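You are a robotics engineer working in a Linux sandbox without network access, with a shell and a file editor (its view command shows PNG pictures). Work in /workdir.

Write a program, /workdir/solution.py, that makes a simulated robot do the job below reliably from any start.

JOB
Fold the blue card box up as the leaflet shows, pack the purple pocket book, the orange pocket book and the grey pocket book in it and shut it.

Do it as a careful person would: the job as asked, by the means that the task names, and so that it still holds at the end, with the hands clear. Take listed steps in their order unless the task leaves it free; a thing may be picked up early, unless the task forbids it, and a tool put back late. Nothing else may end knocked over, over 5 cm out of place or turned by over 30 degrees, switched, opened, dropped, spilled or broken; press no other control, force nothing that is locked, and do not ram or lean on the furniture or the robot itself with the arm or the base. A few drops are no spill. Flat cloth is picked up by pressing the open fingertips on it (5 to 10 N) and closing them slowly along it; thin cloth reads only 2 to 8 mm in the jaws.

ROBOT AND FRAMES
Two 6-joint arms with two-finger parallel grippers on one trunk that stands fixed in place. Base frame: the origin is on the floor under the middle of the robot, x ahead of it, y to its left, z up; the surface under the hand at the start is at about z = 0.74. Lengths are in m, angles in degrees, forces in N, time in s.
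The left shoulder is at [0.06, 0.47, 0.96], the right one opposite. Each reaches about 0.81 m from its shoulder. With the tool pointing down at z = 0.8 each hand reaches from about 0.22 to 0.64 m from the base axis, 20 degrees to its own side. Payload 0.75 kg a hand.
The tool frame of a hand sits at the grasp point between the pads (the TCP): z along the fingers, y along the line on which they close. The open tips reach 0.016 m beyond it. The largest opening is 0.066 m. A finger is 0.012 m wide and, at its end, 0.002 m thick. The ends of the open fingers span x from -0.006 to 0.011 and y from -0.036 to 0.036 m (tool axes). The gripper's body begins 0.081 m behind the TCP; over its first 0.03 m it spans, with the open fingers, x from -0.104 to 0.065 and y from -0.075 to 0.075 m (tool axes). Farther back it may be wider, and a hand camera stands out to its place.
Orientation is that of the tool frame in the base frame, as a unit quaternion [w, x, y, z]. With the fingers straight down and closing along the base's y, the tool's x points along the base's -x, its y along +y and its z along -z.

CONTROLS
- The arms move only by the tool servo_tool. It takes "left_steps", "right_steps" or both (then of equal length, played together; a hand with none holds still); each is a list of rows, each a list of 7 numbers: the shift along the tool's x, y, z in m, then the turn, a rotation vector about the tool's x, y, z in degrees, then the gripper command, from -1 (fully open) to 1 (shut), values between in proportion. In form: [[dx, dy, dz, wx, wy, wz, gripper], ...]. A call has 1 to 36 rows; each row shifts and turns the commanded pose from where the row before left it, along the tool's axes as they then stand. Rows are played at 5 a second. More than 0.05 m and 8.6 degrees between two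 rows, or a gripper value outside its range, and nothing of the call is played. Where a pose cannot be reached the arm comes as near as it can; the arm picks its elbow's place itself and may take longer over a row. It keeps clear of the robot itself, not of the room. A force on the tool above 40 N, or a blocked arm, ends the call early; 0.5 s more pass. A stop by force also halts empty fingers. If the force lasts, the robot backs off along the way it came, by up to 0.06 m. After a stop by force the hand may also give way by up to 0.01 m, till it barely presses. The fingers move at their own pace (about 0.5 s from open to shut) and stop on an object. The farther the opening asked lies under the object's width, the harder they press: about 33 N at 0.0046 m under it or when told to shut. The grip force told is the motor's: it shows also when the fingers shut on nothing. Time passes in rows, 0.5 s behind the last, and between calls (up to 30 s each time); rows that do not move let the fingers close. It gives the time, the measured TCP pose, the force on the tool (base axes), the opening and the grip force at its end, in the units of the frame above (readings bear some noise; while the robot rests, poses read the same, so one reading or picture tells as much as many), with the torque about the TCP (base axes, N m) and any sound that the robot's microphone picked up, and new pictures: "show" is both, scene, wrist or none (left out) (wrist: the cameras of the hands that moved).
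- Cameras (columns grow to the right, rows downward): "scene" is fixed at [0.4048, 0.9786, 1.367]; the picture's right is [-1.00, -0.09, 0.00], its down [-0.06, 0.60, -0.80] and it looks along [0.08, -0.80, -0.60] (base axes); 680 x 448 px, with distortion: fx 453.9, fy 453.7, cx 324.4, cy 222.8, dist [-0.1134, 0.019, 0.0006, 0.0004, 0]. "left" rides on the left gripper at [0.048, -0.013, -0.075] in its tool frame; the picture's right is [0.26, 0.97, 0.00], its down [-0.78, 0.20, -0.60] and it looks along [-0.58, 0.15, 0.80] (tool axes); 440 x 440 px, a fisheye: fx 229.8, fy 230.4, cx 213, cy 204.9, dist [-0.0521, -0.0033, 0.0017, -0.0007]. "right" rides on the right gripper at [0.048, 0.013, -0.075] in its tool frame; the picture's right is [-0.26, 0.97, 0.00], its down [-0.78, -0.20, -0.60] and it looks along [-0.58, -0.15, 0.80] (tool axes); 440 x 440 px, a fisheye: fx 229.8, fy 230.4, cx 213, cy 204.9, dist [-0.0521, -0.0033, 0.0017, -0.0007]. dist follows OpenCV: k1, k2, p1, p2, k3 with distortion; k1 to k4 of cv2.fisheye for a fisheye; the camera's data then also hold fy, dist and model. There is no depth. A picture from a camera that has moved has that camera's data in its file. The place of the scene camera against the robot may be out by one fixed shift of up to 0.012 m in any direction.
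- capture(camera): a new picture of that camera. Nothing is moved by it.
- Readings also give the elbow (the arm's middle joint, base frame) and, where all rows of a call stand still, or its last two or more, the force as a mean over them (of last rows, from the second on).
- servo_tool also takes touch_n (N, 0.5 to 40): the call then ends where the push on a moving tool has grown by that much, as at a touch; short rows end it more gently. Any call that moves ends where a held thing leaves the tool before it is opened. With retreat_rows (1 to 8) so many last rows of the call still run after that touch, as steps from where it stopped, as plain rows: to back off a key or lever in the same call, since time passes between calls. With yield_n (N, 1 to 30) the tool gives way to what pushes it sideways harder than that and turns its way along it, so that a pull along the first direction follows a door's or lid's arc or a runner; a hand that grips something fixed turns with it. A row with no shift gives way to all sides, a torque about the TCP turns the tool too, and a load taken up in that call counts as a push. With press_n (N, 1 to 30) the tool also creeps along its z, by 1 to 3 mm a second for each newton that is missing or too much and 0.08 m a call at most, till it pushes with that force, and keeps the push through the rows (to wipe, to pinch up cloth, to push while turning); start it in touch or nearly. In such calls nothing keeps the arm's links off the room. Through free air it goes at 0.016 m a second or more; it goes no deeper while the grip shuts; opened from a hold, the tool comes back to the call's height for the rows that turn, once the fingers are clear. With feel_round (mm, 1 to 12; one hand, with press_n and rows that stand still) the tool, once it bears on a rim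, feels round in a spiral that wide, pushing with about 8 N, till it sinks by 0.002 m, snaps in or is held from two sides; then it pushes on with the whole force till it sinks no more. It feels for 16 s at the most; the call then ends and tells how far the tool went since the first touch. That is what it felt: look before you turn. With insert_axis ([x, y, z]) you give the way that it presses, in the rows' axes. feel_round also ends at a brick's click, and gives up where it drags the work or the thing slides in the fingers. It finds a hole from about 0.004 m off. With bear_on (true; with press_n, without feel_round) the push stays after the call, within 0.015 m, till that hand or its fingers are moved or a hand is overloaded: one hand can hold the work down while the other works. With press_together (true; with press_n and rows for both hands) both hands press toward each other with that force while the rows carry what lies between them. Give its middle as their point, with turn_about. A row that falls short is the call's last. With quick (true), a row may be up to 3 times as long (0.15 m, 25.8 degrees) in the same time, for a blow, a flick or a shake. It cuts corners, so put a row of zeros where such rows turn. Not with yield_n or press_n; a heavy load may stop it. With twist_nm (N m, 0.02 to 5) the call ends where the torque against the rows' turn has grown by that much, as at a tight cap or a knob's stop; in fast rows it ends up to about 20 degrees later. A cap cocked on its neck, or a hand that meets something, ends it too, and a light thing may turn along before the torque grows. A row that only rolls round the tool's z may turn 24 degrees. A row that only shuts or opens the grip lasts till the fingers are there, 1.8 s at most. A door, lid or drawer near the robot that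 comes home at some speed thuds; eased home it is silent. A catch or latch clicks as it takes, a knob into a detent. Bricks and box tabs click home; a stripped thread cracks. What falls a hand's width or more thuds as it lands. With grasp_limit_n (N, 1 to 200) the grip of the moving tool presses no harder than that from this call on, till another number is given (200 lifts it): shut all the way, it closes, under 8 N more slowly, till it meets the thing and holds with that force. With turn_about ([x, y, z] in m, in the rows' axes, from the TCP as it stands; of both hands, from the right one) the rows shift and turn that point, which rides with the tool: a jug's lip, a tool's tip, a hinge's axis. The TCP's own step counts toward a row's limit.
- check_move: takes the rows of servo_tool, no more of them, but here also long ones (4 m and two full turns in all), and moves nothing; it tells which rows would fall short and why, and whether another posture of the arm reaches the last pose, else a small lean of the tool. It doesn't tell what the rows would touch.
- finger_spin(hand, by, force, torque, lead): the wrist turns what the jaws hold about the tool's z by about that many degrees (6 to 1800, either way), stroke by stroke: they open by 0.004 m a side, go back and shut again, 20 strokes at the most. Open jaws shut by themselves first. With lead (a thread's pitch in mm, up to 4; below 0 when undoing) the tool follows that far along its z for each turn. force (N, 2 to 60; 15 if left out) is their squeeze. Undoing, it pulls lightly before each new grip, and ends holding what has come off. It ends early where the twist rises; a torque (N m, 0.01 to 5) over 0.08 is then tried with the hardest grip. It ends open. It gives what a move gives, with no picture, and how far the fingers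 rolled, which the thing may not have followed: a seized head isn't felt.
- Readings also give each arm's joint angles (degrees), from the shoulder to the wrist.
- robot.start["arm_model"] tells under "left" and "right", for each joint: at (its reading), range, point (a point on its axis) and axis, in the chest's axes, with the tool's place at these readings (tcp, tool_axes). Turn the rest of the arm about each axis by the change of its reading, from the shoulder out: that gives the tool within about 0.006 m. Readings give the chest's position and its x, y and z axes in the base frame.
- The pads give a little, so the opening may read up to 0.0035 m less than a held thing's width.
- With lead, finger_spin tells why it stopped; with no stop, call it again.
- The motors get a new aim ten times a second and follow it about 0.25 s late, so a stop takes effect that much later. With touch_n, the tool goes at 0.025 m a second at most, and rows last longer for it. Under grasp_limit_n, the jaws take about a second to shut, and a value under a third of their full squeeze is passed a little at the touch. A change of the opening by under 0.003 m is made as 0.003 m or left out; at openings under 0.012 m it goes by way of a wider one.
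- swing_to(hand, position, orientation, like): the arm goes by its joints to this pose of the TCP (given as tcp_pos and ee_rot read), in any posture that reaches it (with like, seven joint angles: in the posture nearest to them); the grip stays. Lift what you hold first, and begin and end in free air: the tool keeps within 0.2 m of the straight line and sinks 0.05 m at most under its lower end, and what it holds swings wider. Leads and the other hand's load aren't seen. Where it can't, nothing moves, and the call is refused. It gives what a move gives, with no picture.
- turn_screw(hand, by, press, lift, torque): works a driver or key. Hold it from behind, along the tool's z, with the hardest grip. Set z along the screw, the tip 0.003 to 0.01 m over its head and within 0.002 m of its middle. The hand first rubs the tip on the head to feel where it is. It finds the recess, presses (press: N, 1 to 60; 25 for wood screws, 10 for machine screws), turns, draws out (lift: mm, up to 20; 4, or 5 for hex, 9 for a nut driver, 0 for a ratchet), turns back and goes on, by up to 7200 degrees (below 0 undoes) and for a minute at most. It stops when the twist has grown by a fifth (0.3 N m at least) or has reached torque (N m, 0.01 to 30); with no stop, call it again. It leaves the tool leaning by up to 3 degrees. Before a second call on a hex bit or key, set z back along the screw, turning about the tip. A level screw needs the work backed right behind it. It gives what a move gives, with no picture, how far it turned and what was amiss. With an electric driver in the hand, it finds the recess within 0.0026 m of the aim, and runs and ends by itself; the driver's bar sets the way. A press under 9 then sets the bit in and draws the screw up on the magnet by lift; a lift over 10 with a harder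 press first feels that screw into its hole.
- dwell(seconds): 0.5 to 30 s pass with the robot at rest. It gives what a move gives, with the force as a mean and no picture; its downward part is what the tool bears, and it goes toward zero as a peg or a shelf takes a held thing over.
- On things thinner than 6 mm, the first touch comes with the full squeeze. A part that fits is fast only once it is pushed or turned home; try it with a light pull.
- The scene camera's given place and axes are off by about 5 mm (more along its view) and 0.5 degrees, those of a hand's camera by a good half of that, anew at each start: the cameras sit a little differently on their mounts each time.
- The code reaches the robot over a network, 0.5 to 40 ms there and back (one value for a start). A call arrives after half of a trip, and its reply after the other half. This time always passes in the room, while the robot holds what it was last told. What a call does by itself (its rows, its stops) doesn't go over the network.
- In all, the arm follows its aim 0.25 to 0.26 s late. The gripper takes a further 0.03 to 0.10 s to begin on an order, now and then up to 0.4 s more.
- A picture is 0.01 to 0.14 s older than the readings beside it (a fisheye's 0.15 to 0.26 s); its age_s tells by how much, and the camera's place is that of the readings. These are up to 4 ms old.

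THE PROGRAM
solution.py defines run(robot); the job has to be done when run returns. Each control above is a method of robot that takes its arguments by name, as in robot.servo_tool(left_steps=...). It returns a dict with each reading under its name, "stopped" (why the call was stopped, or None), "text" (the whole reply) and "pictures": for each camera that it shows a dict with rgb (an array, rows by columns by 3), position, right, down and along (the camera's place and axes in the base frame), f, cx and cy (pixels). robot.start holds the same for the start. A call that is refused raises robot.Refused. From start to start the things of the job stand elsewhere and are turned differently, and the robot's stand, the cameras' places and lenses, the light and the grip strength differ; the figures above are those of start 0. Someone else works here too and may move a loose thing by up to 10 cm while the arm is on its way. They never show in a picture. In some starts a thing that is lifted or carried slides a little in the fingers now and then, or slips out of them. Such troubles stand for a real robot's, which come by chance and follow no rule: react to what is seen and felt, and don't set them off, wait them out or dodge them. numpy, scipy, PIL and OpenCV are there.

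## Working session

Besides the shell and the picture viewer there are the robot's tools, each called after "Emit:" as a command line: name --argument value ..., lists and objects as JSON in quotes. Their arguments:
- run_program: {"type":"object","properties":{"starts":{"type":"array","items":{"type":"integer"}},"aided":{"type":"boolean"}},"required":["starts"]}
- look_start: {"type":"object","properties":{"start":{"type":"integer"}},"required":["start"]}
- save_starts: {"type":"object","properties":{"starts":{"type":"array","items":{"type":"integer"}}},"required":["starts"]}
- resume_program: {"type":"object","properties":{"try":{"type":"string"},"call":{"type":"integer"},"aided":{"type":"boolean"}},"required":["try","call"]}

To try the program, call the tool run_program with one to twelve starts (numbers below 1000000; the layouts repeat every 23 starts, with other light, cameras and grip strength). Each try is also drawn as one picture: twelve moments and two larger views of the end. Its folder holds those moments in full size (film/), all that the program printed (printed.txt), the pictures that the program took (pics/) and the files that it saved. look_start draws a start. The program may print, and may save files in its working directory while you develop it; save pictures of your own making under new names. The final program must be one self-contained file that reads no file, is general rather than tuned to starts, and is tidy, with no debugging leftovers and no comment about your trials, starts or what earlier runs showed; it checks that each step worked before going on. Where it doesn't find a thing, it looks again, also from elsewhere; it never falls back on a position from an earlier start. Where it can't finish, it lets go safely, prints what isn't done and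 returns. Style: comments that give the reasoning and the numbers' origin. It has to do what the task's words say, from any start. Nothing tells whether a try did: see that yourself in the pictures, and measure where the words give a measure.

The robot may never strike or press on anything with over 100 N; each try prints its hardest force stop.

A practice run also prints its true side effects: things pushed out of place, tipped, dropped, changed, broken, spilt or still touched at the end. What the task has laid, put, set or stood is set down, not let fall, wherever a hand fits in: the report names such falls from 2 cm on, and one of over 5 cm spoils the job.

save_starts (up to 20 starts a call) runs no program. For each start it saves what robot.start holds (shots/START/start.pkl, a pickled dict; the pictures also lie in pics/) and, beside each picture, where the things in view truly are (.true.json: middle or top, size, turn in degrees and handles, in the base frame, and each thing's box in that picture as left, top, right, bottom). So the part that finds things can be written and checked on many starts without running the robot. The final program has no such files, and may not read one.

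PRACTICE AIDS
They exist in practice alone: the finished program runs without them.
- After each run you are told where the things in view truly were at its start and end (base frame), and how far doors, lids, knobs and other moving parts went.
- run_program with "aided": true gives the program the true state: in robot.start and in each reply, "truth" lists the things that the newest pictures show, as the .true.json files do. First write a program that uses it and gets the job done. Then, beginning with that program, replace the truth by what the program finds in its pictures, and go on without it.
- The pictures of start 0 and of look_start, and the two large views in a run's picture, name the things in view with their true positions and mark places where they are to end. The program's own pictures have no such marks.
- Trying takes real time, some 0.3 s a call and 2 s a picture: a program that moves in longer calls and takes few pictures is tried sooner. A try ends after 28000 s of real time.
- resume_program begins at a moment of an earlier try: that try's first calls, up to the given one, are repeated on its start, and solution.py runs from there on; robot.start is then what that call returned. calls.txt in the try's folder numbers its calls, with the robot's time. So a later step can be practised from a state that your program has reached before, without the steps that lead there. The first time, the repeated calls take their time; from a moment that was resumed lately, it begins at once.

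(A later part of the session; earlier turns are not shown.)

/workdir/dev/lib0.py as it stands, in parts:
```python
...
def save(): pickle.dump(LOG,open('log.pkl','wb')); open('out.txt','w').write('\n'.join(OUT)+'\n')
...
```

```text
truly, at the start (base frame, m): blue card box middle [0.381, 0.413, 0.741], turned -109.0 degrees; purple pocket book middle [0.481, 0.163, 0.748], turned -104.0 degrees; blue card box inside top [0.383, 0.413, 0.743], turned -109.0 degrees; orange pocket book middle [0.403, 0.042, 0.748], turned 153.0 degrees; grey pocket book middle [0.42, -0.129, 0.748], turned 119.0 degrees; letter i block middle [0.304, -0.028, 0.752], turned -76.0 degrees; blue card box back wall middle [0.464, 0.385, 0.741], turned to -0.0 degrees (shut 90.0, open 0.0); blue card box right side middle [0.338, 0.29, 0.741], turned to 0.0 degrees (shut 90.0, open 0.0); blue card box right back ear middle [0.421, 0.262, 0.741], turned to 0.0 degrees (shut 90.0, open 0.0); blue card box front wall middle [0.298, 0.442, 0.741], turned to -0.0 degrees (shut 90.0, open 0.0); blue card box lid middle [0.543, 0.358, 0.741], turned to -0.0 degrees (shut 90.0, open 0.0); blue card box right lid wing middle [0.507, 0.244, 0.741], turned to 0.0 degrees (shut 90.0, open 0.0); letter r block middle [0.556, -0.157, 0.752], turned -84.0 degrees; blue card box wall top middle [0.272, 0.451, 0.741], turned to -0.0 degrees (shut 90.0, open 0.0); blue card box right front ear middle [0.253, 0.319, 0.741], turned to -0.0 degrees (shut 90.0, open 0.0); blue card box left side middle [0.424, 0.537, 0.741], turned to 0.0 degrees (shut 90.0, open 0.0)
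truly, at the end (base frame, m): blue card box left lid wing middle [0.334, 0.322, 0.772], turned to 88.6 degrees (shut 90.0, open 0.0); blue card box left side middle [0.329, 0.326, 0.766], turned to 89.8 degrees (shut 90.0, open 0.0); blue card box lid middle [0.351, 0.221, 0.79], turned to 92.1 degrees (shut 90.0, open 0.0); blue card box wall top middle [0.283, 0.212, 0.789], turned to 94.4 degrees (shut 90.0, open 0.0); blue card box lid flap middle [0.291, 0.213, 0.771], turned to 87.4 degrees (shut 90.0, open 0.0); blue card box inner wall middle [0.287, 0.213, 0.765], turned to 84.8 degrees (shut 90.0, open 0.0); blue card box front wall middle [0.28, 0.212, 0.766], turned to 89.4 degrees (shut 90.0, open 0.0); blue card box back wall middle [0.408, 0.229, 0.766], turned to 87.3 degrees (shut 90.0, open 0.0)
truly, parts that move: blue card box back wall turns from 90 (shut) to 0 (open) degrees: -0 at the start, -0.7 to 90.5 on the way, 87.3 at the end; blue card box right side turns from 90 (shut) to 0 (open) degrees: 0 at the start, 0 to 155.2 on the way, 89.7 at the end; blue card box right back ear turns from 90 (shut) to 0 (open) degrees: 0 at the start, -60 to 151.2 on the way, 89.4 at the end; blue card box front wall turns from 90 (shut) to 0 (open) degrees: -0 at the start, -1 to 90.5 on the way, 89.4 at the end; blue card box lid turns from 90 (shut) to 0 (open) degrees: -0 at the start, -0.1 to 92.1 on the way, 92.1 at the end; blue card box right lid wing turns from 90 (shut) to 0 (open) degrees: 0 at the start, 0 to 152.3 on the way, 87.8 at the end; blue card box wall top turns from 90 (shut) to 0 (open) degrees: -0 at the start, -0 to 145.1 on the way, 94.4 at the end; blue card box right front ear turns from 90 (shut) to 0 (open) degrees: -0 at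 the start, -60.1 to 151.5 on the way, 89.6 at the end

start 213: the program ran to its end; ended at 2077 s after 1232 calls; force stops 0; side effects: none; picture: runs/135_start213/film.png
truly, at the start (base frame, m): blue card box middle [0.373, 0.402, 0.741], turned -73.0 degrees; purple pocket book middle [0.421, 0.092, 0.748], turned -57.0 degrees; blue card box inside top [0.375, 0.402, 0.743], turned -73.0 degrees; orange pocket book middle [0.274, 0.116, 0.748], turned 25.0 degrees; grey pocket book middle [0.387, -0.136, 0.748], turned 162.0 degrees; letter i block middle [0.277, -0.029, 0.752], turned -76.0 degrees; blue card box front wall middle [0.289, 0.376, 0.741], turned to -0.0 degrees (shut 90.0, open 0.0); blue card box wall top middle [0.263, 0.368, 0.741], turned to -0.0 degrees (shut 90.0, open 0.0); blue card box inner wall middle [0.237, 0.36, 0.741], turned to -0.0 degrees (shut 90.0, open 0.0); blue card box back wall middle [0.458, 0.428, 0.741], turned to -0.0 degrees (shut 90.0, open 0.0); blue card box right side middle [0.412, 0.277, 0.741], turned to 0.0 degrees (shut 90.0, open 0.0); blue card box left side middle [0.335, 0.527, 0.741], turned to 0.0 degrees (shut 90.0, open 0.0); blue card box right front ear middle [0.326, 0.25, 0.741], turned to -0.0 degrees (shut 90.0, open 0.0); blue card box left front ear middle [0.249, 0.5, 0.741], turned to -0.0 degrees (shut 90.0, open 0.0); blue card box right back ear middle [0.495, 0.303, 0.741], turned to 0.0 degrees (shut 90.0, open 0.0); blue card box left back ear middle [0.419, 0.552, 0.741], turned to 0.0 degrees (shut 90.0, open 0.0)
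truly, at the end (base frame, m): blue card box inside top [0.328, 0.215, 0.743], turned -73.0 degrees; blue card box left lid wing middle [0.301, 0.313, 0.771], turned to 89.7 degrees (shut 90.0, open 0.0); blue card box left side middle [0.296, 0.316, 0.766], turned to 89.8 degrees (shut 90.0, open 0.0); blue card box lid middle [0.333, 0.216, 0.789], turned to 92.9 degrees (shut 90.0, open 0.0); blue card box wall top middle [0.268, 0.197, 0.789], turned to 94.1 degrees (shut 90.0, open 0.0); blue card box back wall middle [0.389, 0.233, 0.766], turned to 87.4 degrees (shut 90.0, open 0.0); blue card box lid flap middle [0.276, 0.199, 0.769], turned to 86.7 degrees (shut 90.0, open 0.0); blue card box inner wall middle [0.271, 0.198, 0.765], turned to 85.0 degrees (shut 90.0, open 0.0); blue card box front wall middle [0.265, 0.196, 0.766], turned to 89.4 degrees (shut 90.0, open 0.0)
truly, parts that move: blue card box front wall turns from 90 (shut) to 0 (open) degrees: -0 at the start, -0.1 to 90.5 on the way, 89.4 at the end; blue card box wall top turns from 90 (shut) to 0 (open) degrees: -0 at the start, -0 to 139.2 on the way, 94.1 at the end; blue card box inner wall turns from 90 (shut) to 0 (open) degrees: -0 at the start, -1.4 to 109.6 on the way, 85 at the end; blue card box back wall turns from 90 (shut) to 0 (open) degrees: -0 at the start, -0.8 to 90.5 on the way, 87.4 at the end; blue card box right side turns from 90 (shut) to 0 (open) degrees: 0 at the start, 0 to 158.8 on the way, 91.3 at the end; blue card box left side turns from 90 (shut) to 0 (open) degrees: 0 at the start, 0 to 157.7 on the way, 89.8 at the end; blue card box right front ear turns from 90 (shut) to 0 (open) degrees: -0 at the start, -71.7 to 152.5 on the way, 89.6 at the end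; blue card box left front ear turns from 90 (shut) to 0 (open) degrees: -0 at the start, -68.5 to 148.6 on the way, 89.6 at the end

start 214: the program ran to its end; ended at 1901 s after 1110 calls; force stops 0; side effects: none; picture: runs/135_start214/film.png
truly, at the start (base frame, m): blue card box middle [0.369, 0.185, 0.741], turned -92.0 degrees; purple pocket book middle [0.474, -0.189, 0.748], turned 77.0 degrees; blue card box inside top [0.37, 0.185, 0.743], turned -92.0 degrees; orange pocket book middle [0.512, -0.097, 0.748], turned -109.0 degrees; grey pocket book middle [0.293, -0.083, 0.748], turned -123.0 degrees; blue card box back wall middle [0.457, 0.182, 0.741], turned to -0.0 degrees (shut 90.0, open 0.0); blue card box left side middle [0.373, 0.316, 0.741], turned to 0.0 degrees (shut 90.0, open 0.0); blue card box left back ear middle [0.461, 0.313, 0.741], turned to 0.0 degrees (shut 90.0, open 0.0); blue card box front wall middle [0.28, 0.188, 0.741], turned to -0.0 degrees (shut 90.0, open 0.0); blue card box lid middle [0.54, 0.18, 0.741], turned to -0.0 degrees (shut 90.0, open 0.0); letter i block middle [0.269, -0.209, 0.752], turned -84.0 degrees; blue card box wall top middle [0.253, 0.189, 0.741], turned to -0.0 degrees (shut 90.0, open 0.0); blue card box left lid wing middle [0.547, 0.299, 0.741], turned to 0.0 degrees (shut 90.0, open 0.0); blue card box right side middle [0.365, 0.055, 0.741], turned to 0.0 degrees (shut 90.0, open 0.0); blue card box left front ear middle [0.283, 0.319, 0.741], turned to -0.0 degrees (shut 90.0, open 0.0); blue card box right back ear middle [0.452, 0.052, 0.741], turned to 0.0 degrees (shut 90.0, open 0.0)
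truly, at the end (base frame, m): blue card box inside top [0.338, 0.203, 0.743], turned -77.0 degrees; blue card box left lid wing middle [0.318, 0.302, 0.77], turned to 94.5 degrees (shut 90.0, open 0.0); blue card box left side middle [0.312, 0.306, 0.766], turned to 89.9 degrees (shut 90.0, open 0.0); blue card box lid middle [0.343, 0.204, 0.787], turned to 94.5 degrees (shut 90.0, open 0.0); letter r block middle [0.502, -0.369, 0.752], turned -91.0 degrees; blue card box wall top middle [0.277, 0.189, 0.789], turned to 94.4 degrees (shut 90.0, open 0.0); blue card box back wall middle [0.4, 0.217, 0.766], turned to 87.5 degrees (shut 90.0, open 0.0); blue card box lid flap middle [0.285, 0.191, 0.766], turned to 85.1 degrees (shut 90.0, open 0.0); letter i block middle [0.269, -0.209, 0.752], turned -84.0 degrees; blue card box inner wall middle [0.28, 0.19, 0.765], turned to 84.8 degrees (shut 90.0, open 0.0); blue card box front wall middle [0.274, 0.188, 0.766], turned to 89.4 degrees (shut 90.0, open 0.0); iron type frame middle [0.556, -0.521, 0.75], turned -93.0 degrees; star block middle [0.572, -0.372, 0.752], turned -90.0 degrees
truly, parts that move: blue card box back wall turns from 90 (shut) to 0 (open) degrees: -0 at the start, -0.7 to 90.5 on the way, 87.5 at the end; blue card box left side turns from 90 (shut) to 0 (open) degrees: 0 at the start, 0 to 155.9 on the way, 89.9 at the end; blue card box left back ear turns from 90 (shut) to 0 (open) degrees: 0 at the start, -62.7 to 150.6 on the way, 89.4 at the end; blue card box front wall turns from 90 (shut) to 0 (open) degrees: -0 at the start, -0.1 to 90.4 on the way, 89.4 at the end; blue card box lid turns from 90 (shut) to 0 (open) degrees: -0 at the start, -0.2 to 94.5 on the way, 94.5 at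 the end; blue card box wall top turns from 90 (shut) to 0 (open) degrees: -0 at the start, -0 to 134.1 on the way, 94.4 at the end; blue card box left lid wing turns from 90 (shut) to 0 (open) degrees: 0 at the start, 0 to 161.7 on the way, 94.5 at the end; blue card box right side turns from 90 (shut) to 0 (open) degrees: 0 at the start, 0 to 159 on the way, 90 at the end

start 215: the program ran to its end; ended at 1993 s after 1194 calls; force stops 0; side effects: none; picture: runs/135_start215/film.png
truly, at the start (base frame, m): blue card box middle [0.47, 0.047, 0.741], turned 66.0 degrees; purple pocket book middle [0.59, -0.184, 0.748], turned 111.0 degrees; blue card box inside top [0.469, 0.047, 0.743], turned 66.0 degrees; orange pocket book middle [0.402, -0.191, 0.748], turned 105.0 degrees; grey pocket book middle [0.325, -0.317, 0.748], turned 49.0 degrees; letter i block middle [0.28, -0.232, 0.752], turned -81.0 degrees; blue card box lid middle [0.314, 0.117, 0.741], turned to -0.0 degrees (shut 90.0, open 0.0); blue card box left lid wing middle [0.262, 0.009, 0.741], turned to 0.0 degrees (shut 90.0, open 0.0); blue card box lid flap middle [0.242, 0.149, 0.741], turned to 0.0 degrees (shut 90.0, open 0.0); blue card box back wall middle [0.39, 0.083, 0.741], turned to -0.0 degrees (shut 90.0, open 0.0); blue card box left back ear middle [0.337, -0.036, 0.741], turned to 0.0 degrees (shut 90.0, open 0.0); blue card box left side middle [0.417, -0.073, 0.741], turned to 0.0 degrees (shut 90.0, open 0.0); blue card box left front ear middle [0.499, -0.109, 0.741], turned to -0.0 degrees (shut 90.0, open 0.0); blue card box right lid wing middle [0.36, 0.227, 0.741], turned to 0.0 degrees (shut 90.0, open 0.0); blue card box right back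 ear middle [0.443, 0.202, 0.741], turned to 0.0 degrees (shut 90.0, open 0.0); letter r block middle [0.52, -0.383, 0.752], turned -89.0 degrees
truly, at the end (base frame, m): blue card box inside top [0.311, 0.058, 0.743], turned -63.0 degrees; letter i block middle [0.28, -0.232, 0.752], turned -81.0 degrees; letter r block middle [0.52, -0.383, 0.752], turned -89.0 degrees; blue card box left lid wing middle [0.267, 0.149, 0.77], turned to 91.3 degrees (shut 90.0, open 0.0); blue card box left side middle [0.26, 0.152, 0.766], turned to 89.8 degrees (shut 90.0, open 0.0); iron type frame middle [0.579, -0.533, 0.75], turned -90.0 degrees; star block middle [0.59, -0.383, 0.752], turned -88.0 degrees
truly, parts that move: blue card box lid turns from 90 (shut) to 0 (open) degrees: -0 at the start, -0.1 to 94.3 on the way, 94.3 at the end; blue card box left lid wing turns from 90 (shut) to 0 (open) degrees: 0 at the start, 0 to 156.7 on the way, 91.3 at the end; blue card box lid flap turns from 90 (shut) to 0 (open) degrees: 0 at the start, 0 to 99.3 on the way, 84.6 at the end; blue card box back wall turns from 90 (shut) to 0 (open) degrees: -0 at the start, -0.9 to 90.5 on the way, 87.5 at the end; blue card box left back ear turns from 90 (shut) to 0 (open) degrees: 0 at the start, -71.9 to 153.1 on the way, 89.4 at the end; blue card box left side turns from 90 (shut) to 0 (open) degrees: 0 at the start, 0 to 159 on the way, 89.8 at the end; blue card box left front ear turns from 90 (shut) to 0 (open) degrees: -0 at the start, -71.9 to 151.4 on the way, 89.6 at the end; blue card box right lid wing turns from 90 (shut) to 0 (open) degrees: 0 at the start, 0 to 157.1 on the way, 89.9 at the end

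start 216: the program ran to its end; ended at 1786 s after 1012 calls; force stops 0; side effects: none; picture: runs/135_start216/film.png
truly, at the start (base frame, m): blue card box middle [0.41, 0.228, 0.741], turned -70.0 degrees; purple pocket book middle [0.328, -0.074, 0.748], turned -123.0 degrees; blue card box inside top [0.412, 0.229, 0.743], turned -70.0 degrees; orange pocket book middle [0.619, -0.174, 0.748], turned -118.0 degrees; grey pocket book middle [0.451, -0.253, 0.748], turned -32.0 degrees; blue card box wall top middle [0.301, 0.189, 0.741], turned to -0.0 degrees (shut 90.0, open 0.0); blue card box front wall middle [0.327, 0.198, 0.741], turned to -0.0 degrees (shut 90.0, open 0.0); blue card box inner wall middle [0.276, 0.179, 0.741], turned to -0.0 degrees (shut 90.0, open 0.0); blue card box right front ear middle [0.37, 0.075, 0.741], turned to -0.0 degrees (shut 90.0, open 0.0); blue card box right side middle [0.455, 0.105, 0.741], turned to 0.0 degrees (shut 90.0, open 0.0); blue card box left front ear middle [0.281, 0.32, 0.741], turned to -0.0 degrees (shut 90.0, open 0.0); blue card box back wall middle [0.493, 0.258, 0.741], turned to -0.0 degrees (shut 90.0, open 0.0); blue card box right back ear middle [0.537, 0.136, 0.741], turned to 0.0 degrees (shut 90.0, open 0.0); blue card box left side middle [0.365, 0.351, 0.741], turned to 0.0 degrees (shut 90.0, open 0.0); letter i block middle [0.293, -0.22, 0.752], turned -76.0 degrees; blue card box left back ear middle [0.448, 0.381, 0.741], turned to 0.0 degrees (shut 90.0, open 0.0)
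truly, at the end (base frame, m): blue card box inside top [0.339, 0.229, 0.743], turned -78.0 degrees; blue card box left lid wing middle [0.32, 0.329, 0.771], turned to 90.0 degrees (shut 90.0, open 0.0); blue card box left side middle [0.315, 0.332, 0.766], turned to 90.8 degrees (shut 90.0, open 0.0); blue card box lid middle [0.344, 0.23, 0.789], turned to 93.0 degrees (shut 90.0, open 0.0); blue card box wall top middle [0.278, 0.216, 0.789], turned to 94.9 degrees (shut 90.0, open 0.0); blue card box lid flap middle [0.286, 0.217, 0.769], turned to 86.3 degrees (shut 90.0, open 0.0); blue card box inner wall middle [0.281, 0.217, 0.765], turned to 84.5 degrees (shut 90.0, open 0.0); blue card box front wall middle [0.274, 0.215, 0.766], turned to 89.4 degrees (shut 90.0, open 0.0); letter i block middle [0.293, -0.22, 0.752], turned -76.0 degrees; blue card box back wall middle [0.401, 0.242, 0.766], turned to 87.4 degrees (shut 90.0, open 0.0); letter r block middle [0.546, -0.347, 0.752], turned -84.0 degrees; iron type frame middle [0.62, -0.49, 0.75], turned -85.0 degrees; blue card box right side middle [0.36, 0.125, 0.766], turned to 90.2 degrees (shut 90.0, open 0.0)
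truly, parts that move: blue card box wall top turns from 90 (shut) to 0 (open) degrees: -0 at the start, -0 to 139.6 on the way, 94.9 at the end; blue card box front wall turns from 90 (shut) to 0 (open) degrees: -0 at the start, -0.1 to 90 on the way, 89.4 at the end; blue card box inner wall turns from 90 (shut) to 0 (open) degrees: -0 at the start, -1.4 to 109.9 on the way, 84.5 at the end; blue card box right front ear turns from 90 (shut) to 0 (open) degrees: -0 at the start, -68.7 to 152.4 on the way, 89.6 at the end; blue card box right side turns from 90 (shut) to 0 (open) degrees: 0 at the start, 0 to 158 on the way, 90.2 at the end; blue card box left front ear turns from 90 (shut) to 0 (open) degrees: -0 at the start, -68.5 to 148.6 on the way, 89.6 at the end; blue card box back wall turns from 90 (shut) to 0 (open) degrees: -0 at the start, -1 to 90.5 on the way, 87.4 at the end; blue card box right back ear turns from 90 (shut) to 0 (open) degrees: 0 at the start, -68.7 to 150.8 on the way, 89.4 at the end

start 217: the program ran to its end; ended at 1727 s after 1033 calls; force stops 0; side effects: none; picture: runs/135_start217/film.png
truly, at the start (base frame, m): blue card box middle [0.531, 0.305, 0.741], turned 73.0 degrees; purple pocket book middle [0.433, -0.047, 0.748], turned 16.0 degrees; blue card box inside top [0.529, 0.306, 0.743], turned 73.0 degrees; orange pocket book middle [0.427, -0.205, 0.748], turned 86.0 degrees; grey pocket book middle [0.473, 0.087, 0.748], turned 65.0 degrees; letter i block middle [0.305, -0.087, 0.752], turned -81.0 degrees; blue card box left lid wing middle [0.329, 0.242, 0.741], turned to 0.0 degrees (shut 90.0, open 0.0); blue card box left back ear middle [0.408, 0.207, 0.741], turned to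 0.0 degrees (shut 90.0, open 0.0); blue card box lid middle [0.367, 0.356, 0.741], turned to -0.0 degrees (shut 90.0, open 0.0); blue card box back wall middle [0.446, 0.331, 0.741], turned to -0.0 degrees (shut 90.0, open 0.0); blue card box lid flap middle [0.292, 0.379, 0.741], turned to 0.0 degrees (shut 90.0, open 0.0); blue card box left side middle [0.492, 0.181, 0.741], turned to 0.0 degrees (shut 90.0, open 0.0); blue card box right lid wing middle [0.4, 0.471, 0.741], turned to 0.0 degrees (shut 90.0, open 0.0); blue card box right back ear middle [0.485, 0.456, 0.741], turned to 0.0 degrees (shut 90.0, open 0.0); letter r block middle [0.545, -0.238, 0.752], turned -89.0 degrees; blue card box left front ear middle [0.578, 0.154, 0.741], turned to -0.0 degrees (shut 90.0, open 0.0)
truly, at the end (base frame, m): blue card box inside top [0.338, 0.245, 0.743], turned -76.0 degrees; blue card box left lid wing middle [0.316, 0.345, 0.769], turned to 89.2 degrees (shut 90.0, open 0.0); blue card box left side middle [0.31, 0.348, 0.766], turned to 91.4 degrees (shut 90.0, open 0.0); blue card box lid middle [0.343, 0.247, 0.787], turned to 94.9 degrees (shut 90.0, open 0.0); blue card box wall top middle [0.277, 0.23, 0.789], turned to 94.9 degrees (shut 90.0, open 0.0); blue card box lid flap middle [0.285, 0.232, 0.765], turned to 84.7 degrees (shut 90.0, open 0.0); blue card box inner wall middle [0.28, 0.231, 0.765], turned to 84.2 degrees (shut 90.0, open 0.0); blue card box back wall middle [0.399, 0.261, 0.766], turned to 87.5 degrees (shut 90.0, open 0.0); blue card box front wall middle [0.273, 0.229, 0.766], turned to 89.4 degrees (shut 90.0, open 0.0); blue card box right lid wing middle [0.365, 0.147, 0.769], turned to 90.2 degrees (shut 90.0, open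 0.0); blue card box right side middle [0.361, 0.141, 0.766], turned to 89.8 degrees (shut 90.0, open 0.0); iron type frame middle [0.604, -0.388, 0.75], turned -90.0 degrees; letter r block middle [0.545, -0.238, 0.752], turned -89.0 degrees
truly, parts that move: blue card box left lid wing turns from 90 (shut) to 0 (open) degrees: 0 at the start, 0 to 156.1 on the way, 89.2 at the end; blue card box left back ear turns from 90 (shut) to 0 (open) degrees: 0 at the start, -68.6 to 150.9 on the way, 89.5 at the end; blue card box lid turns from 90 (shut) to 0 (open) degrees: -0 at the start, -0.1 to 94.9 on the way, 94.9 at the end; blue card box back wall turns from 90 (shut) to 0 (open) degrees: -0 at the start, -0.7 to 90.5 on the way, 87.5 at the end; blue card box lid flap turns from 90 (shut) to 0 (open) degrees: 0 at the start, 0 to 109.1 on the way, 84.7 at the end; blue card box left side turns from 90 (shut) to 0 (open) degrees: 0 at the start, 0 to 157.8 on the way, 91.4 at the end; blue card box right lid wing turns from 90 (shut) to 0 (open) degrees: 0 at the start, 0 to 157.1 on the way, 90.2 at the end; blue card box right back ear turns from 90 (shut) to 0 (open) degrees: 0 at the start, -70.6 to 153 on the way, 89.4 at the end

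start 218: the program ran to its end; ended at 399 s after 231 calls; force stops 0; side effects: none; picture: runs/135_start218/film.png
truly, at the start (base frame, m): blue card box middle [0.353, 0.349, 0.741], turned -107.0 degrees; purple pocket book middle [0.349, 0.001, 0.748], turned -69.0 degrees; blue card box inside top [0.355, 0.348, 0.743], turned -107.0 degrees; orange pocket book middle [0.529, 0.073, 0.748], turned -164.0 degrees; grey pocket book middle [0.424, -0.194, 0.748], turned -90.0 degrees; blue card box back wall middle [0.438, 0.323, 0.741], turned to -0.0 degrees (shut 90.0, open 0.0); blue card box left back ear middle [0.475, 0.449, 0.741], turned to 0.0 degrees (shut 90.0, open 0.0); blue card box lid middle [0.517, 0.3, 0.741], turned to -0.0 degrees (shut 90.0, open 0.0); blue card box left side middle [0.391, 0.474, 0.741], turned to 0.0 degrees (shut 90.0, open 0.0); blue card box left lid wing middle [0.554, 0.414, 0.741], turned to 0.0 degrees (shut 90.0, open 0.0); blue card box front wall middle [0.269, 0.374, 0.741], turned to -0.0 degrees (shut 90.0, open 0.0); blue card box right back ear middle [0.4, 0.199, 0.741], turned to 0.0 degrees (shut 90.0, open 0.0); blue card box lid flap middle [0.593, 0.277, 0.741], turned to 0.0 degrees (shut 90.0, open 0.0); blue card box right side middle [0.316, 0.223, 0.741], turned to 0.0 degrees (shut 90.0, open 0.0); blue card box right lid wing middle [0.486, 0.184, 0.741], turned to 0.0 degrees (shut 90.0, open 0.0); blue card box left front ear middle [0.304, 0.499, 0.741], turned to -0.0 degrees (shut 90.0, open 0.0)
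truly, at the end (base frame, m): blue card box middle [0.353, 0.349, 0.741], turned -107.0 degrees; purple pocket book middle [0.349, 0.001, 0.748], turned -69.0 degrees; blue card box inside top [0.355, 0.348, 0.743], turned -107.0 degrees; orange pocket book middle [0.529, 0.073, 0.748], turned -164.0 degrees; grey pocket book middle [0.424, -0.194, 0.748], turned -90.0 degrees; blue card box left front ear middle [0.304, 0.499, 0.741], turned to -0.0 degrees (shut 90.0, open 0.0); blue card box front wall middle [0.269, 0.374, 0.741], turned to -0.0 degrees (shut 90.0, open 0.0); blue card box wall top middle [0.242, 0.382, 0.741], turned to -0.0 degrees (shut 90.0, open 0.0); blue card box inner wall middle [0.217, 0.389, 0.741], turned to -0.0 degrees (shut 90.0, open 0.0); blue card box left side middle [0.391, 0.474, 0.741], turned to 0.0 degrees (shut 90.0, open 0.0); blue card box left back ear middle [0.475, 0.449, 0.741], turned to 0.0 degrees (shut 90.0, open 0.0); blue card box back wall middle [0.438, 0.323, 0.741], turned to -0.0 degrees (shut 90.0, open 0.0); blue card box right front ear middle [0.23, 0.249, 0.741], turned to -0.0 degrees (shut 90.0, open 0.0); blue card box right side middle [0.316, 0.223, 0.741], turned to 0.0 degrees (shut 90.0, open 0.0); blue card box left lid wing middle [0.554, 0.414, 0.741], turned to 0.0 degrees (shut 90.0, open 0.0); blue card box lid middle [0.517, 0.3, 0.741], turned to -0.0 degrees (shut 90.0, open 0.0)
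truly, parts that move: blue card box back wall turns from 90 (shut) to 0 (open) degrees: -0 at the start, -0 to -0 on the way, -0 at the end; blue card box left back ear turns from 90 (shut) to 0 (open) degrees: 0 at the start, 0 to 0 on the way, 0 at the end; blue card box lid turns from 90 (shut) to 0 (open) degrees: -0 at the start, -0 to -0 on the way, -0 at the end; blue card box left side turns from 90 (shut) to 0 (open) degrees: 0 at the start, 0 to 0 on the way, 0 at the end; blue card box left lid wing turns from 90 (shut) to 0 (open) degrees: 0 at the start, 0 to 0 on the way, 0 at the end; blue card box front wall turns from 90 (shut) to 0 (open) degrees: -0 at the start, -0 to -0 on the way, -0 at the end; blue card box right back ear turns from 90 (shut) to 0 (open) degrees: 0 at the start, 0 to 0 on the way, 0 at the end; blue card box lid flap turns from 90 (shut) to 0 (open) degrees: 0 at the start, 0 to 0 on the way, 0 at the end
Gave up: the grey book is nowhere to be seen. Not done: find the blank and the books, fold up the sides, turn in the ears, roll and lock the front wall, pack the books, fold the lid's wings and flap, shut the lid.

start 219: the program ran to its end; ended at 1846 s after 1100 calls; force stops 0; side effects: none; picture: runs/135_start219/film.png
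truly, at the start (base frame, m): blue card box middle [0.349, 0.143, 0.741], turned -82.0 degrees; purple pocket book middle [0.408, -0.211, 0.748], turned 55.0 degrees; blue card box inside top [0.351, 0.144, 0.743], turned -82.0 degrees; orange pocket book middle [0.516, -0.07, 0.748], turned 139.0 degrees; grey pocket book middle [0.327, -0.466, 0.748], turned -54.0 degrees; letter i block middle [0.278, -0.211, 0.752], turned -85.0 degrees; blue card box right front ear middle [0.278, 0.002, 0.741], turned to -0.0 degrees (shut 90.0, open 0.0); blue card box front wall middle [0.261, 0.131, 0.741], turned to -0.0 degrees (shut 90.0, open 0.0); blue card box wall top middle [0.234, 0.128, 0.741], turned to -0.0 degrees (shut 90.0, open 0.0); blue card box right side middle [0.367, 0.014, 0.741], turned to 0.0 degrees (shut 90.0, open 0.0); blue card box inner wall middle [0.208, 0.124, 0.741], turned to -0.0 degrees (shut 90.0, open 0.0); blue card box right back ear middle [0.453, 0.026, 0.741], turned to 0.0 degrees (shut 90.0, open 0.0); blue card box back wall middle [0.436, 0.155, 0.741], turned to -0.0 degrees (shut 90.0, open 0.0); blue card box left front ear middle [0.242, 0.261, 0.741], turned to -0.0 degrees (shut 90.0, open 0.0); blue card box left side middle [0.331, 0.273, 0.741], turned to 0.0 degrees (shut 90.0, open 0.0); blue card box right lid wing middle [0.538, 0.048, 0.741], turned to 0.0 degrees (shut 90.0, open 0.0)
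truly, at the end (base frame, m): blue card box inside top [0.347, 0.192, 0.743], turned -72.0 degrees; blue card box left lid wing middle [0.319, 0.289, 0.77], turned to 92.7 degrees (shut 90.0, open 0.0); blue card box left side middle [0.313, 0.293, 0.766], turned to 90.2 degrees (shut 90.0, open 0.0); blue card box lid middle [0.352, 0.193, 0.788], turned to 94.0 degrees (shut 90.0, open 0.0); letter r block middle [0.508, -0.375, 0.752], turned -93.0 degrees; blue card box wall top middle [0.288, 0.173, 0.789], turned to 94.8 degrees (shut 90.0, open 0.0); letter i block middle [0.278, -0.211, 0.752], turned -85.0 degrees; blue card box back wall middle [0.408, 0.211, 0.766], turned to 87.4 degrees (shut 90.0, open 0.0); blue card box lid flap middle [0.295, 0.175, 0.767], turned to 85.6 degrees (shut 90.0, open 0.0); blue card box inner wall middle [0.291, 0.174, 0.765], turned to 84.3 degrees (shut 90.0, open 0.0); iron type frame middle [0.558, -0.529, 0.75], turned -94.0 degrees; blue card box front wall middle [0.284, 0.172, 0.766], turned to 89.4 degrees (shut 90.0, open 0.0); star block middle [0.578, -0.38, 0.752], turned -92.0 degrees
truly, parts that move: blue card box right front ear turns from 90 (shut) to 0 (open) degrees: -0 at the start, -70.1 to 151.2 on the way, 89.6 at the end; blue card box front wall turns from 90 (shut) to 0 (open) degrees: -0 at the start, -0.1 to 90.5 on the way, 89.4 at the end; blue card box wall top turns from 90 (shut) to 0 (open) degrees: -0 at the start, -0 to 138.3 on the way, 94.8 at the end; blue card box right side turns from 90 (shut) to 0 (open) degrees: 0 at the start, 0 to 158.4 on the way, 90.1 at the end; blue card box inner wall turns from 90 (shut) to 0 (open) degrees: -0 at the start, -1 to 109.4 on the way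, 84.3 at the end; blue card box right back ear turns from 90 (shut) to 0 (open) degrees: 0 at the start, -70.1 to 152.1 on the way, 89.4 at the end; blue card box back wall turns from 90 (shut) to 0 (open) degrees: -0 at the start, -0.6 to 90.5 on the way, 87.4 at the end; blue card box left front ear turns from 90 (shut) to 0 (open) degrees: -0 at the start, -61.5 to 149.9 on the way, 89.6 at the end

start 220: the program ran to its end; ended at 1723 s after 992 calls; force stops 0; side effects: none; picture: runs/135_start220/film.png
truly, at the start (base frame, m): blue card box middle [0.465, 0.32, 0.741], turned -75.0 degrees; purple pocket book middle [0.555, 0.058, 0.748], turned 29.0 degrees; blue card box inside top [0.466, 0.321, 0.743], turned -75.0 degrees; orange pocket book middle [0.42, 0.051, 0.748], turned 103.0 degrees; grey pocket book middle [0.446, -0.092, 0.748], turned 93.0 degrees; blue card box inner wall middle [0.327, 0.284, 0.741], turned to -0.0 degrees (shut 90.0, open 0.0); blue card box wall top middle [0.353, 0.291, 0.741], turned to -0.0 degrees (shut 90.0, open 0.0); blue card box front wall middle [0.379, 0.298, 0.741], turned to -0.0 degrees (shut 90.0, open 0.0); blue card box right front ear middle [0.411, 0.171, 0.741], turned to -0.0 degrees (shut 90.0, open 0.0); letter i block middle [0.272, -0.062, 0.752], turned -86.0 degrees; blue card box right side middle [0.498, 0.194, 0.741], turned to 0.0 degrees (shut 90.0, open 0.0); blue card box left front ear middle [0.344, 0.423, 0.741], turned to -0.0 degrees (shut 90.0, open 0.0); blue card box left side middle [0.431, 0.446, 0.741], turned to 0.0 degrees (shut 90.0, open 0.0); blue card box back wall middle [0.55, 0.343, 0.741], turned to -0.0 degrees (shut 90.0, open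 0.0); blue card box right back ear middle [0.583, 0.216, 0.741], turned to 0.0 degrees (shut 90.0, open 0.0); blue card box left back ear middle [0.516, 0.469, 0.741], turned to 0.0 degrees (shut 90.0, open 0.0)
truly, at the end (base frame, m): blue card box inside top [0.345, 0.221, 0.743], turned -79.0 degrees; blue card box left lid wing middle [0.328, 0.322, 0.771], turned to 89.2 degrees (shut 90.0, open 0.0); blue card box left side middle [0.323, 0.325, 0.766], turned to 90.8 degrees (shut 90.0, open 0.0); blue card box lid middle [0.35, 0.222, 0.788], turned to 93.5 degrees (shut 90.0, open 0.0); blue card box wall top middle [0.283, 0.209, 0.789], turned to 94.9 degrees (shut 90.0, open 0.0); blue card box lid flap middle [0.291, 0.21, 0.768], turned to 86.1 degrees (shut 90.0, open 0.0); blue card box inner wall middle [0.287, 0.209, 0.765], turned to 84.2 degrees (shut 90.0, open 0.0); blue card box front wall middle [0.28, 0.208, 0.766], turned to 89.4 degrees (shut 90.0, open 0.0); blue card box back wall middle [0.407, 0.233, 0.766], turned to 87.4 degrees (shut 90.0, open 0.0); iron type frame middle [0.546, -0.386, 0.75], turned -95.0 degrees; letter r block middle [0.499, -0.231, 0.752], turned -94.0 degrees
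truly, parts that move: blue card box inner wall turns from 90 (shut) to 0 (open) degrees: -0 at the start, -1.3 to 107.8 on the way, 84.2 at the end; blue card box wall top turns from 90 (shut) to 0 (open) degrees: -0 at the start, -0 to 136.9 on the way, 94.9 at the end; blue card box front wall turns from 90 (shut) to 0 (open) degrees: -0 at the start, -0.1 to 90.1 on the way, 89.4 at the end; blue card box right front ear turns from 90 (shut) to 0 (open) degrees: -0 at the start, -71.2 to 152.7 on the way, 89.6 at the end; blue card box right side turns from 90 (shut) to 0 (open) degrees: 0 at the start, 0 to 158.7 on the way, 89.9 at the end; blue card box left front ear turns from 90 (shut) to 0 (open) degrees: -0 at the start, -65.8 to 151.1 on the way, 89.6 at the end; blue card box left side turns from 90 (shut) to 0 (open) degrees: 0 at the start, 0 to 156.9 on the way, 90.8 at the end; blue card box back wall turns from 90 (shut) to 0 (open) degrees: -0 at the start, -0.7 to 90.5 on the way, 87.4 at the end
```

```bash
cd /workdir; cat src/45_books.py src/30_cam.py; ls runs/135_start218/pics | grep png | tr '\n' ' '; python3 -c "
from PIL import Image, ImageDraw
import glob
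fs=sorted(glob.glob('runs/135_start218/pics/*_right.png'))[9:25]
W=Image.new('RGB',(440*4,440*4))
for i,f in enumerate(fs):
    im=Image.open(f).convert('RGB'); ImageDraw.Draw(im).text((5,5),f[-13:],fill='yellow'); W.paste(im,(440*(i%4),440*(i//4)))
W.crop((0,0,1760,880)).save('v/a.png')"
```

```text
# ----------------------------------------------------------------------------------------- books

# A book's frame lies in the middle of its underside, with y along its long side.
BOOK = vec(54, 82, 17)
BOOK_CORNERS = np.array([(-1, -1, 0), (1, -1, 0), (1, 1, 0), (-1, 1, 0)]) * BOOK / 2
BOOK_SEEN = 0.48    # about halfway between the scores of a book and of the bare table
PACKING_ORDER = ("purple", "orange", "grey")
# Redness and blueness of each thing, as Camera.tint gives them in the hand cameras' pictures.
TINTS = {"wood": (0, 0), "card": (0, 1.02), "purple": (0.83, 0.56), "orange": (0.3, -0.12), "grey": (0, 0.49)}


def colour_masks(tint):
    """Which pixels show which thing. The fingers and the fisheye's rim are black and show none."""
    distance = [np.linalg.norm(tint[..., :2] - t, axis=-1) for t in TINTS.values()]
    nearest = np.where((tint[..., 2] > -1.2) | (tint[..., 1] > 0.95), np.argmin(distance, 0), len(TINTS))
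    return {name: nearest == n for n, name in enumerate([*TINTS, "none"])}


def edges_in(view, step):
    """The edges in a plan view as complex numbers: twice the direction across them is the phase, and
    the size is near 1 wherever the brightness changes by more than half a percent a millimetre."""
    rows, columns = np.gradient(cv2.GaussianBlur(np.log(view[..., 1] + 10), (0, 0), 1 / step), step)
    slope = (columns + 1j * rows) * cv2.erode((view.sum(-1) > 25).astype(np.uint8), np.ones((7, 7)))
    return slope ** 2 / (np.abs(slope) ** 2 + 0.005 ** 2)


def match_book(strips, step, yaws, worst):
    """The book-sized rectangle with the best sides: its score, its middle in mm from the images' corner, its yaw.

    `strips` lists images, each with a range of distances out from a side; the side scores the sum of their
    means there. Edges count if they run along it. The worst side has the share `worst` of the score."""
    half = int(70 / step)
    grid = np.moveaxis(np.mgrid[-half:half + 1, -half:half + 1][::-1], 0, -1) * step
    best = (-np.inf, None, None)

    def side_score(normal, distance, length):
        out, along = np.moveaxis(grid @ rot_z(normal)[:2, :2] - (distance, 0), -1, 0)
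        total = 0
        for image, low, high in strips:
            if np.iscomplexobj(image):
                image = image.real * cos(2 * normal) + image.imag * sin(2 * normal)
            shape = np.clip(0.5 + np.min([out - low, high - out, length / 2 - 2 - np.abs(along)], 0) / step, 0, 1)
            total += cv2.matchTemplate(image.astype(np.float32), (shape / shape.sum()).astype(np.float32), cv2.TM_CCORR)
        return total

    for yaw in yaws:
        sides = np.array([side_score(yaw + 90 * n, BOOK[n % 2] / 2, BOOK[1 - n % 2]) for n in range(4)])
        score = worst * sides.min(0) + (1 - worst) * sides.mean(0)
        row, column = np.unravel_index(np.argmax(score), score.shape)
        if score[row, column] > best[0]:
            best = (score[row, column], (vec(column, row) + half) * step, yaw)
    return best


def find_book(camera, colour, frame, reach):
    """The pose of a book that lies on a frame's xy plane, within reach of its origin, and a score.

    The score is near 1 for a whole book in plain view and about 0 where there is none."""
    def contrast(cover, tint, rim, band):
        # What the fingers hide may or may not be cover, so it counts against the rectangle either way.
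        hidden = tint[..., 2] < -1.85
        return [(np.where(hidden, 0.3, cover), *rim), (-np.where(hidden, 0.5, cover), *band)]

    columns, rows = 2 * (np.broadcast_to(reach, 2) + 72) // 3
    top, low = frame @ up(BOOK[2]), -1.5 * vec(columns, rows)
    view = camera.plan_view(top, low - 0.75, -low - 1, 1.5)
    tint = camera.tint(view)
    if colour == "orange":
        # In strong light this cover is hardly redder than the wood, so its four sharp sides count most.
        warm = (tint[..., 1] < 0.25) & (tint[..., 2] > -1.1)
        red_to_green = (view[..., 0] + 5) / (view[..., 1] + 5) * camera.wood[1] / camera.wood[0]
        redder = warm * np.clip(1.5 * np.log(red_to_green), -0.15, 0.35)
        strips = [(1.1 * edges_in(view, 1.5), -6, 2), (redder - 0.8 * ~warm, -12, -1), (-redder, 4, 10)]
    else:
        unlike = np.linalg.norm(tint[..., :2] - TINTS[colour], axis=-1) / np.linalg.norm(TINTS[colour])
        strips = contrast(np.clip(1.5 * (1 - unlike), 0, 1.1), tint, (-12, 0), (4, 10))
    strips = [(image.reshape(rows, 2, columns, 2).mean((1, 3)), *limits) for image, *limits in strips]
    score, spot, yaw = match_book(strips, 3.0, np.arange(0, 180, 9), 0.7)
    # Once more and finely, with this cover's very colour, which tells it from its darker spine.
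    low = low + spot - 79
    view = camera.plan_view(top, low, low + 158.5, 1.0)
    tint = camera.tint(view)
    cover = np.exp(-(((tint - np.median(tint[55:104, 55:104], (0, 1))) / (0.2, 0.25, 0.35)) ** 2).sum(-1))
    strips = contrast(cover, tint, (-7, 0), (0, 7)) + [(2 * edges_in(view, 1.0), -7, 1.5)]
    _, spot, yaw = match_book(strips, 1.0, yaw + np.arange(-12, 12.1, 1.5), 0)
    return frame @ pose(rot_z(yaw), (*(low + spot), 0)), score


# --------------------------------------------------------------------------------------- cameras

class Camera:
    """A picture together with the camera that took it."""

    def __init__(self, picture):
        self.rgb = self.raw = np.asarray(picture["rgb"], np.float32)
        u, _, v = np.linalg.svd(np.column_stack([picture[k] for k in ("right", "down", "along")]))
        self.pose = pose(u @ v, np.array(picture["position"]) * 1000)
        self.focal = vec(picture["f"], picture.get("fy", picture["f"]))
        self.centre = vec(picture["cx"], picture["cy"])
        self.dist = np.r_[picture.get("dist", []), np.zeros(5)]
        self.fisheye = picture.get("model") == "fisheye"
        # The table fills much of any picture, so its colour tells the light and the camera's cast.
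        wood = self.rgb[(blueness(self.rgb) < -0.18) & (self.rgb.sum(-1) > 200)]
        self.wood = np.median(wood, 0) if len(wood) > 200 else vec(220, 155, 80)

    def placed(self, T):
        other = copy.copy(self)
        other.pose = T
        return other

    def project(self, points, T=None):
        T = self.pose if T is None else T
        x, y, z = np.moveaxis((np.asarray(points, float) - T[:3, 3]) @ T[:3, :3], -1, 0)
        k = self.dist
        if self.fisheye:
            r = np.hypot(x, y) + 1e-9
            t = np.minimum(np.arctan2(r, z), 1.5)
            t2 = t * t
            s = t * (1 + t2 * (k[0] + t2 * (k[1] + t2 * (k[2] + t2 * k[3])))) / r
            u, v = x * s, y * s
        else:
            x, y = x / np.maximum(z, 1.0), y / np.maximum(z, 1.0)
            r2 = np.minimum(x * x + y * y, 2.0)
            s = 1 + r2 * (k[0] + r2 * (k[1] + r2 * k[4]))
            u = x * s + 2 * k[2] * x * y + k[3] * (r2 + 2 * x * x)
            v = y * s + k[2] * (r2 + 2 * y * y) + 2 * k[3] * x * y
        return np.stack([u, v], -1) * self.focal + self.centre

    @staticmethod
    def sample(image, pixels):
        return map_coordinates(image, [pixels[..., 1], pixels[..., 0]], order=1)

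    def tint(self, rgb):
        """Redness, blueness and brightness relative to the table's colour.

        Redness is the lack of green against any mix of wood and white, so glare leaves it alone."""
        r, g, b = np.moveaxis(rgb, -1, 0)
        total = r + g + b + 20
        redness = 8 * (b + (r - b) * (self.wood[1] - self.wood[2]) / (self.wood[0] - self.wood[2]) - g) / total
        brightness = np.log(total / (self.wood.sum() + 20))
        return np.stack([redness, 2 * (blueness(rgb) - blueness(self.wood)), brightness], -1)

    def plan_view(self, frame, low, high, step):
        """The picture laid on the xy plane of a frame; rows run along y, columns along x."""
        gx, gy = np.meshgrid(np.arange(low[0], high[0], step), np.arange(low[1], high[1], step))
        pixels = self.project(apply(frame, np.stack([gx, gy, 0 * gx], -1))).astype(np.float32)
        return cv2.remap(self.rgb, pixels[..., 0], pixels[..., 1], cv2.INTER_LINEAR)


def blueness(rgb):
    """About +0.3 on the card, -0.35 on the wood and 0 on grey and black, in any light."""
    return (rgb[..., 2] - rgb[..., 0]) / (rgb.sum(-1) + 20)


000_left.png 000_right.png 000_scene.png 004_scene.png 006_left.png 009_left.png 011_left.png 014_left.png 016_left.png 019_left.png 022_left.png 027_right.png 029_right.png 032_right.png 034_right.png 037_right.png 039_right.png 042_right.png 045_right.png 049_right.png 053_right.png 056_right.png 060_right.png 066_left.png 069_left.png 073_left.png 076_left.png 080_left.png 084_left.png 090_right.png 092_right.png 095_right.png 101_left.png 104_left.png 107_left.png 114_right.png 116_right.png 119_right.png 125_left.png 127_left.png 130_left.png 136_right.png 140_right.png 143_right.png 146_right.png 151_left.png 154_left.png 158_left.png 161_left.png 165_left.png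 168_left.png 171_left.png 175_left.png 178_left.png 181_left.png 184_left.png 186_left.png 189_left.png 194_right.png 197_right.png 201_right.png 205_right.png 208_right.png 211_right.png 215_right.png 218_right.png 222_left.png 225_left.png 229_left.png 233_right.png 235_right.png 237_right.png 241_right.png 244_right.png 248_right.png 252_right.png 254_right.png 257_right.png 260_right.png 262_right.png 266_right.png 
```

View /workdir/v/a.png

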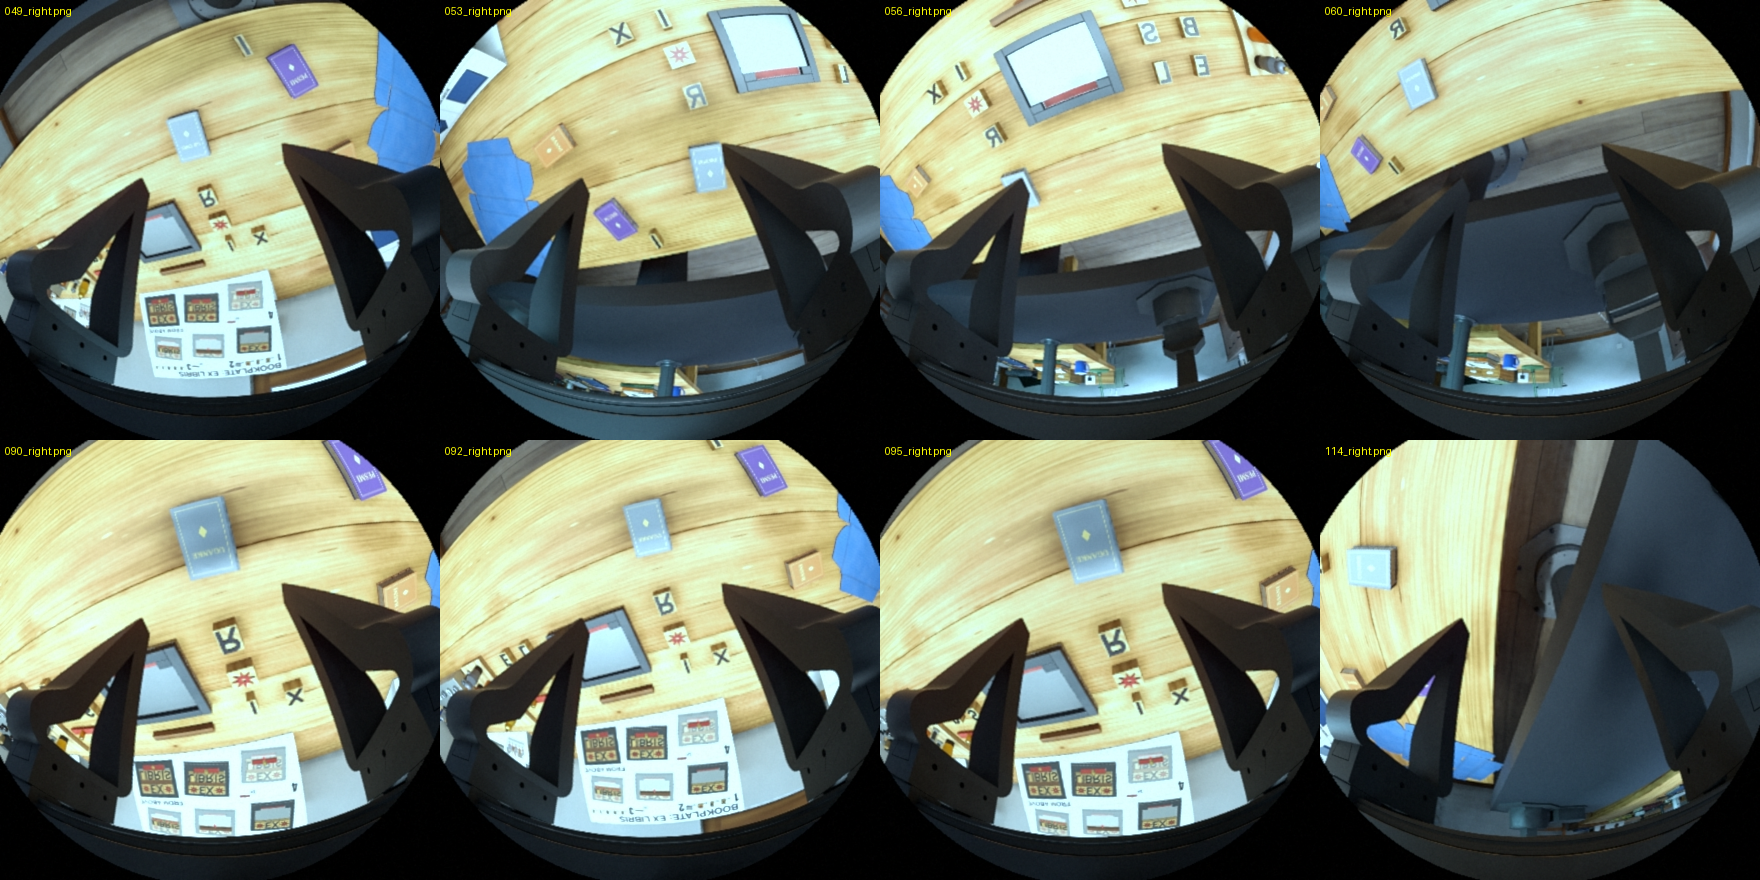

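Emit:
save_starts --starts '[218]'

```text
shots/218: start.pkl, pics/000_scene.true.json, pics/000_right.true.json, pics/000_left.true.json
```

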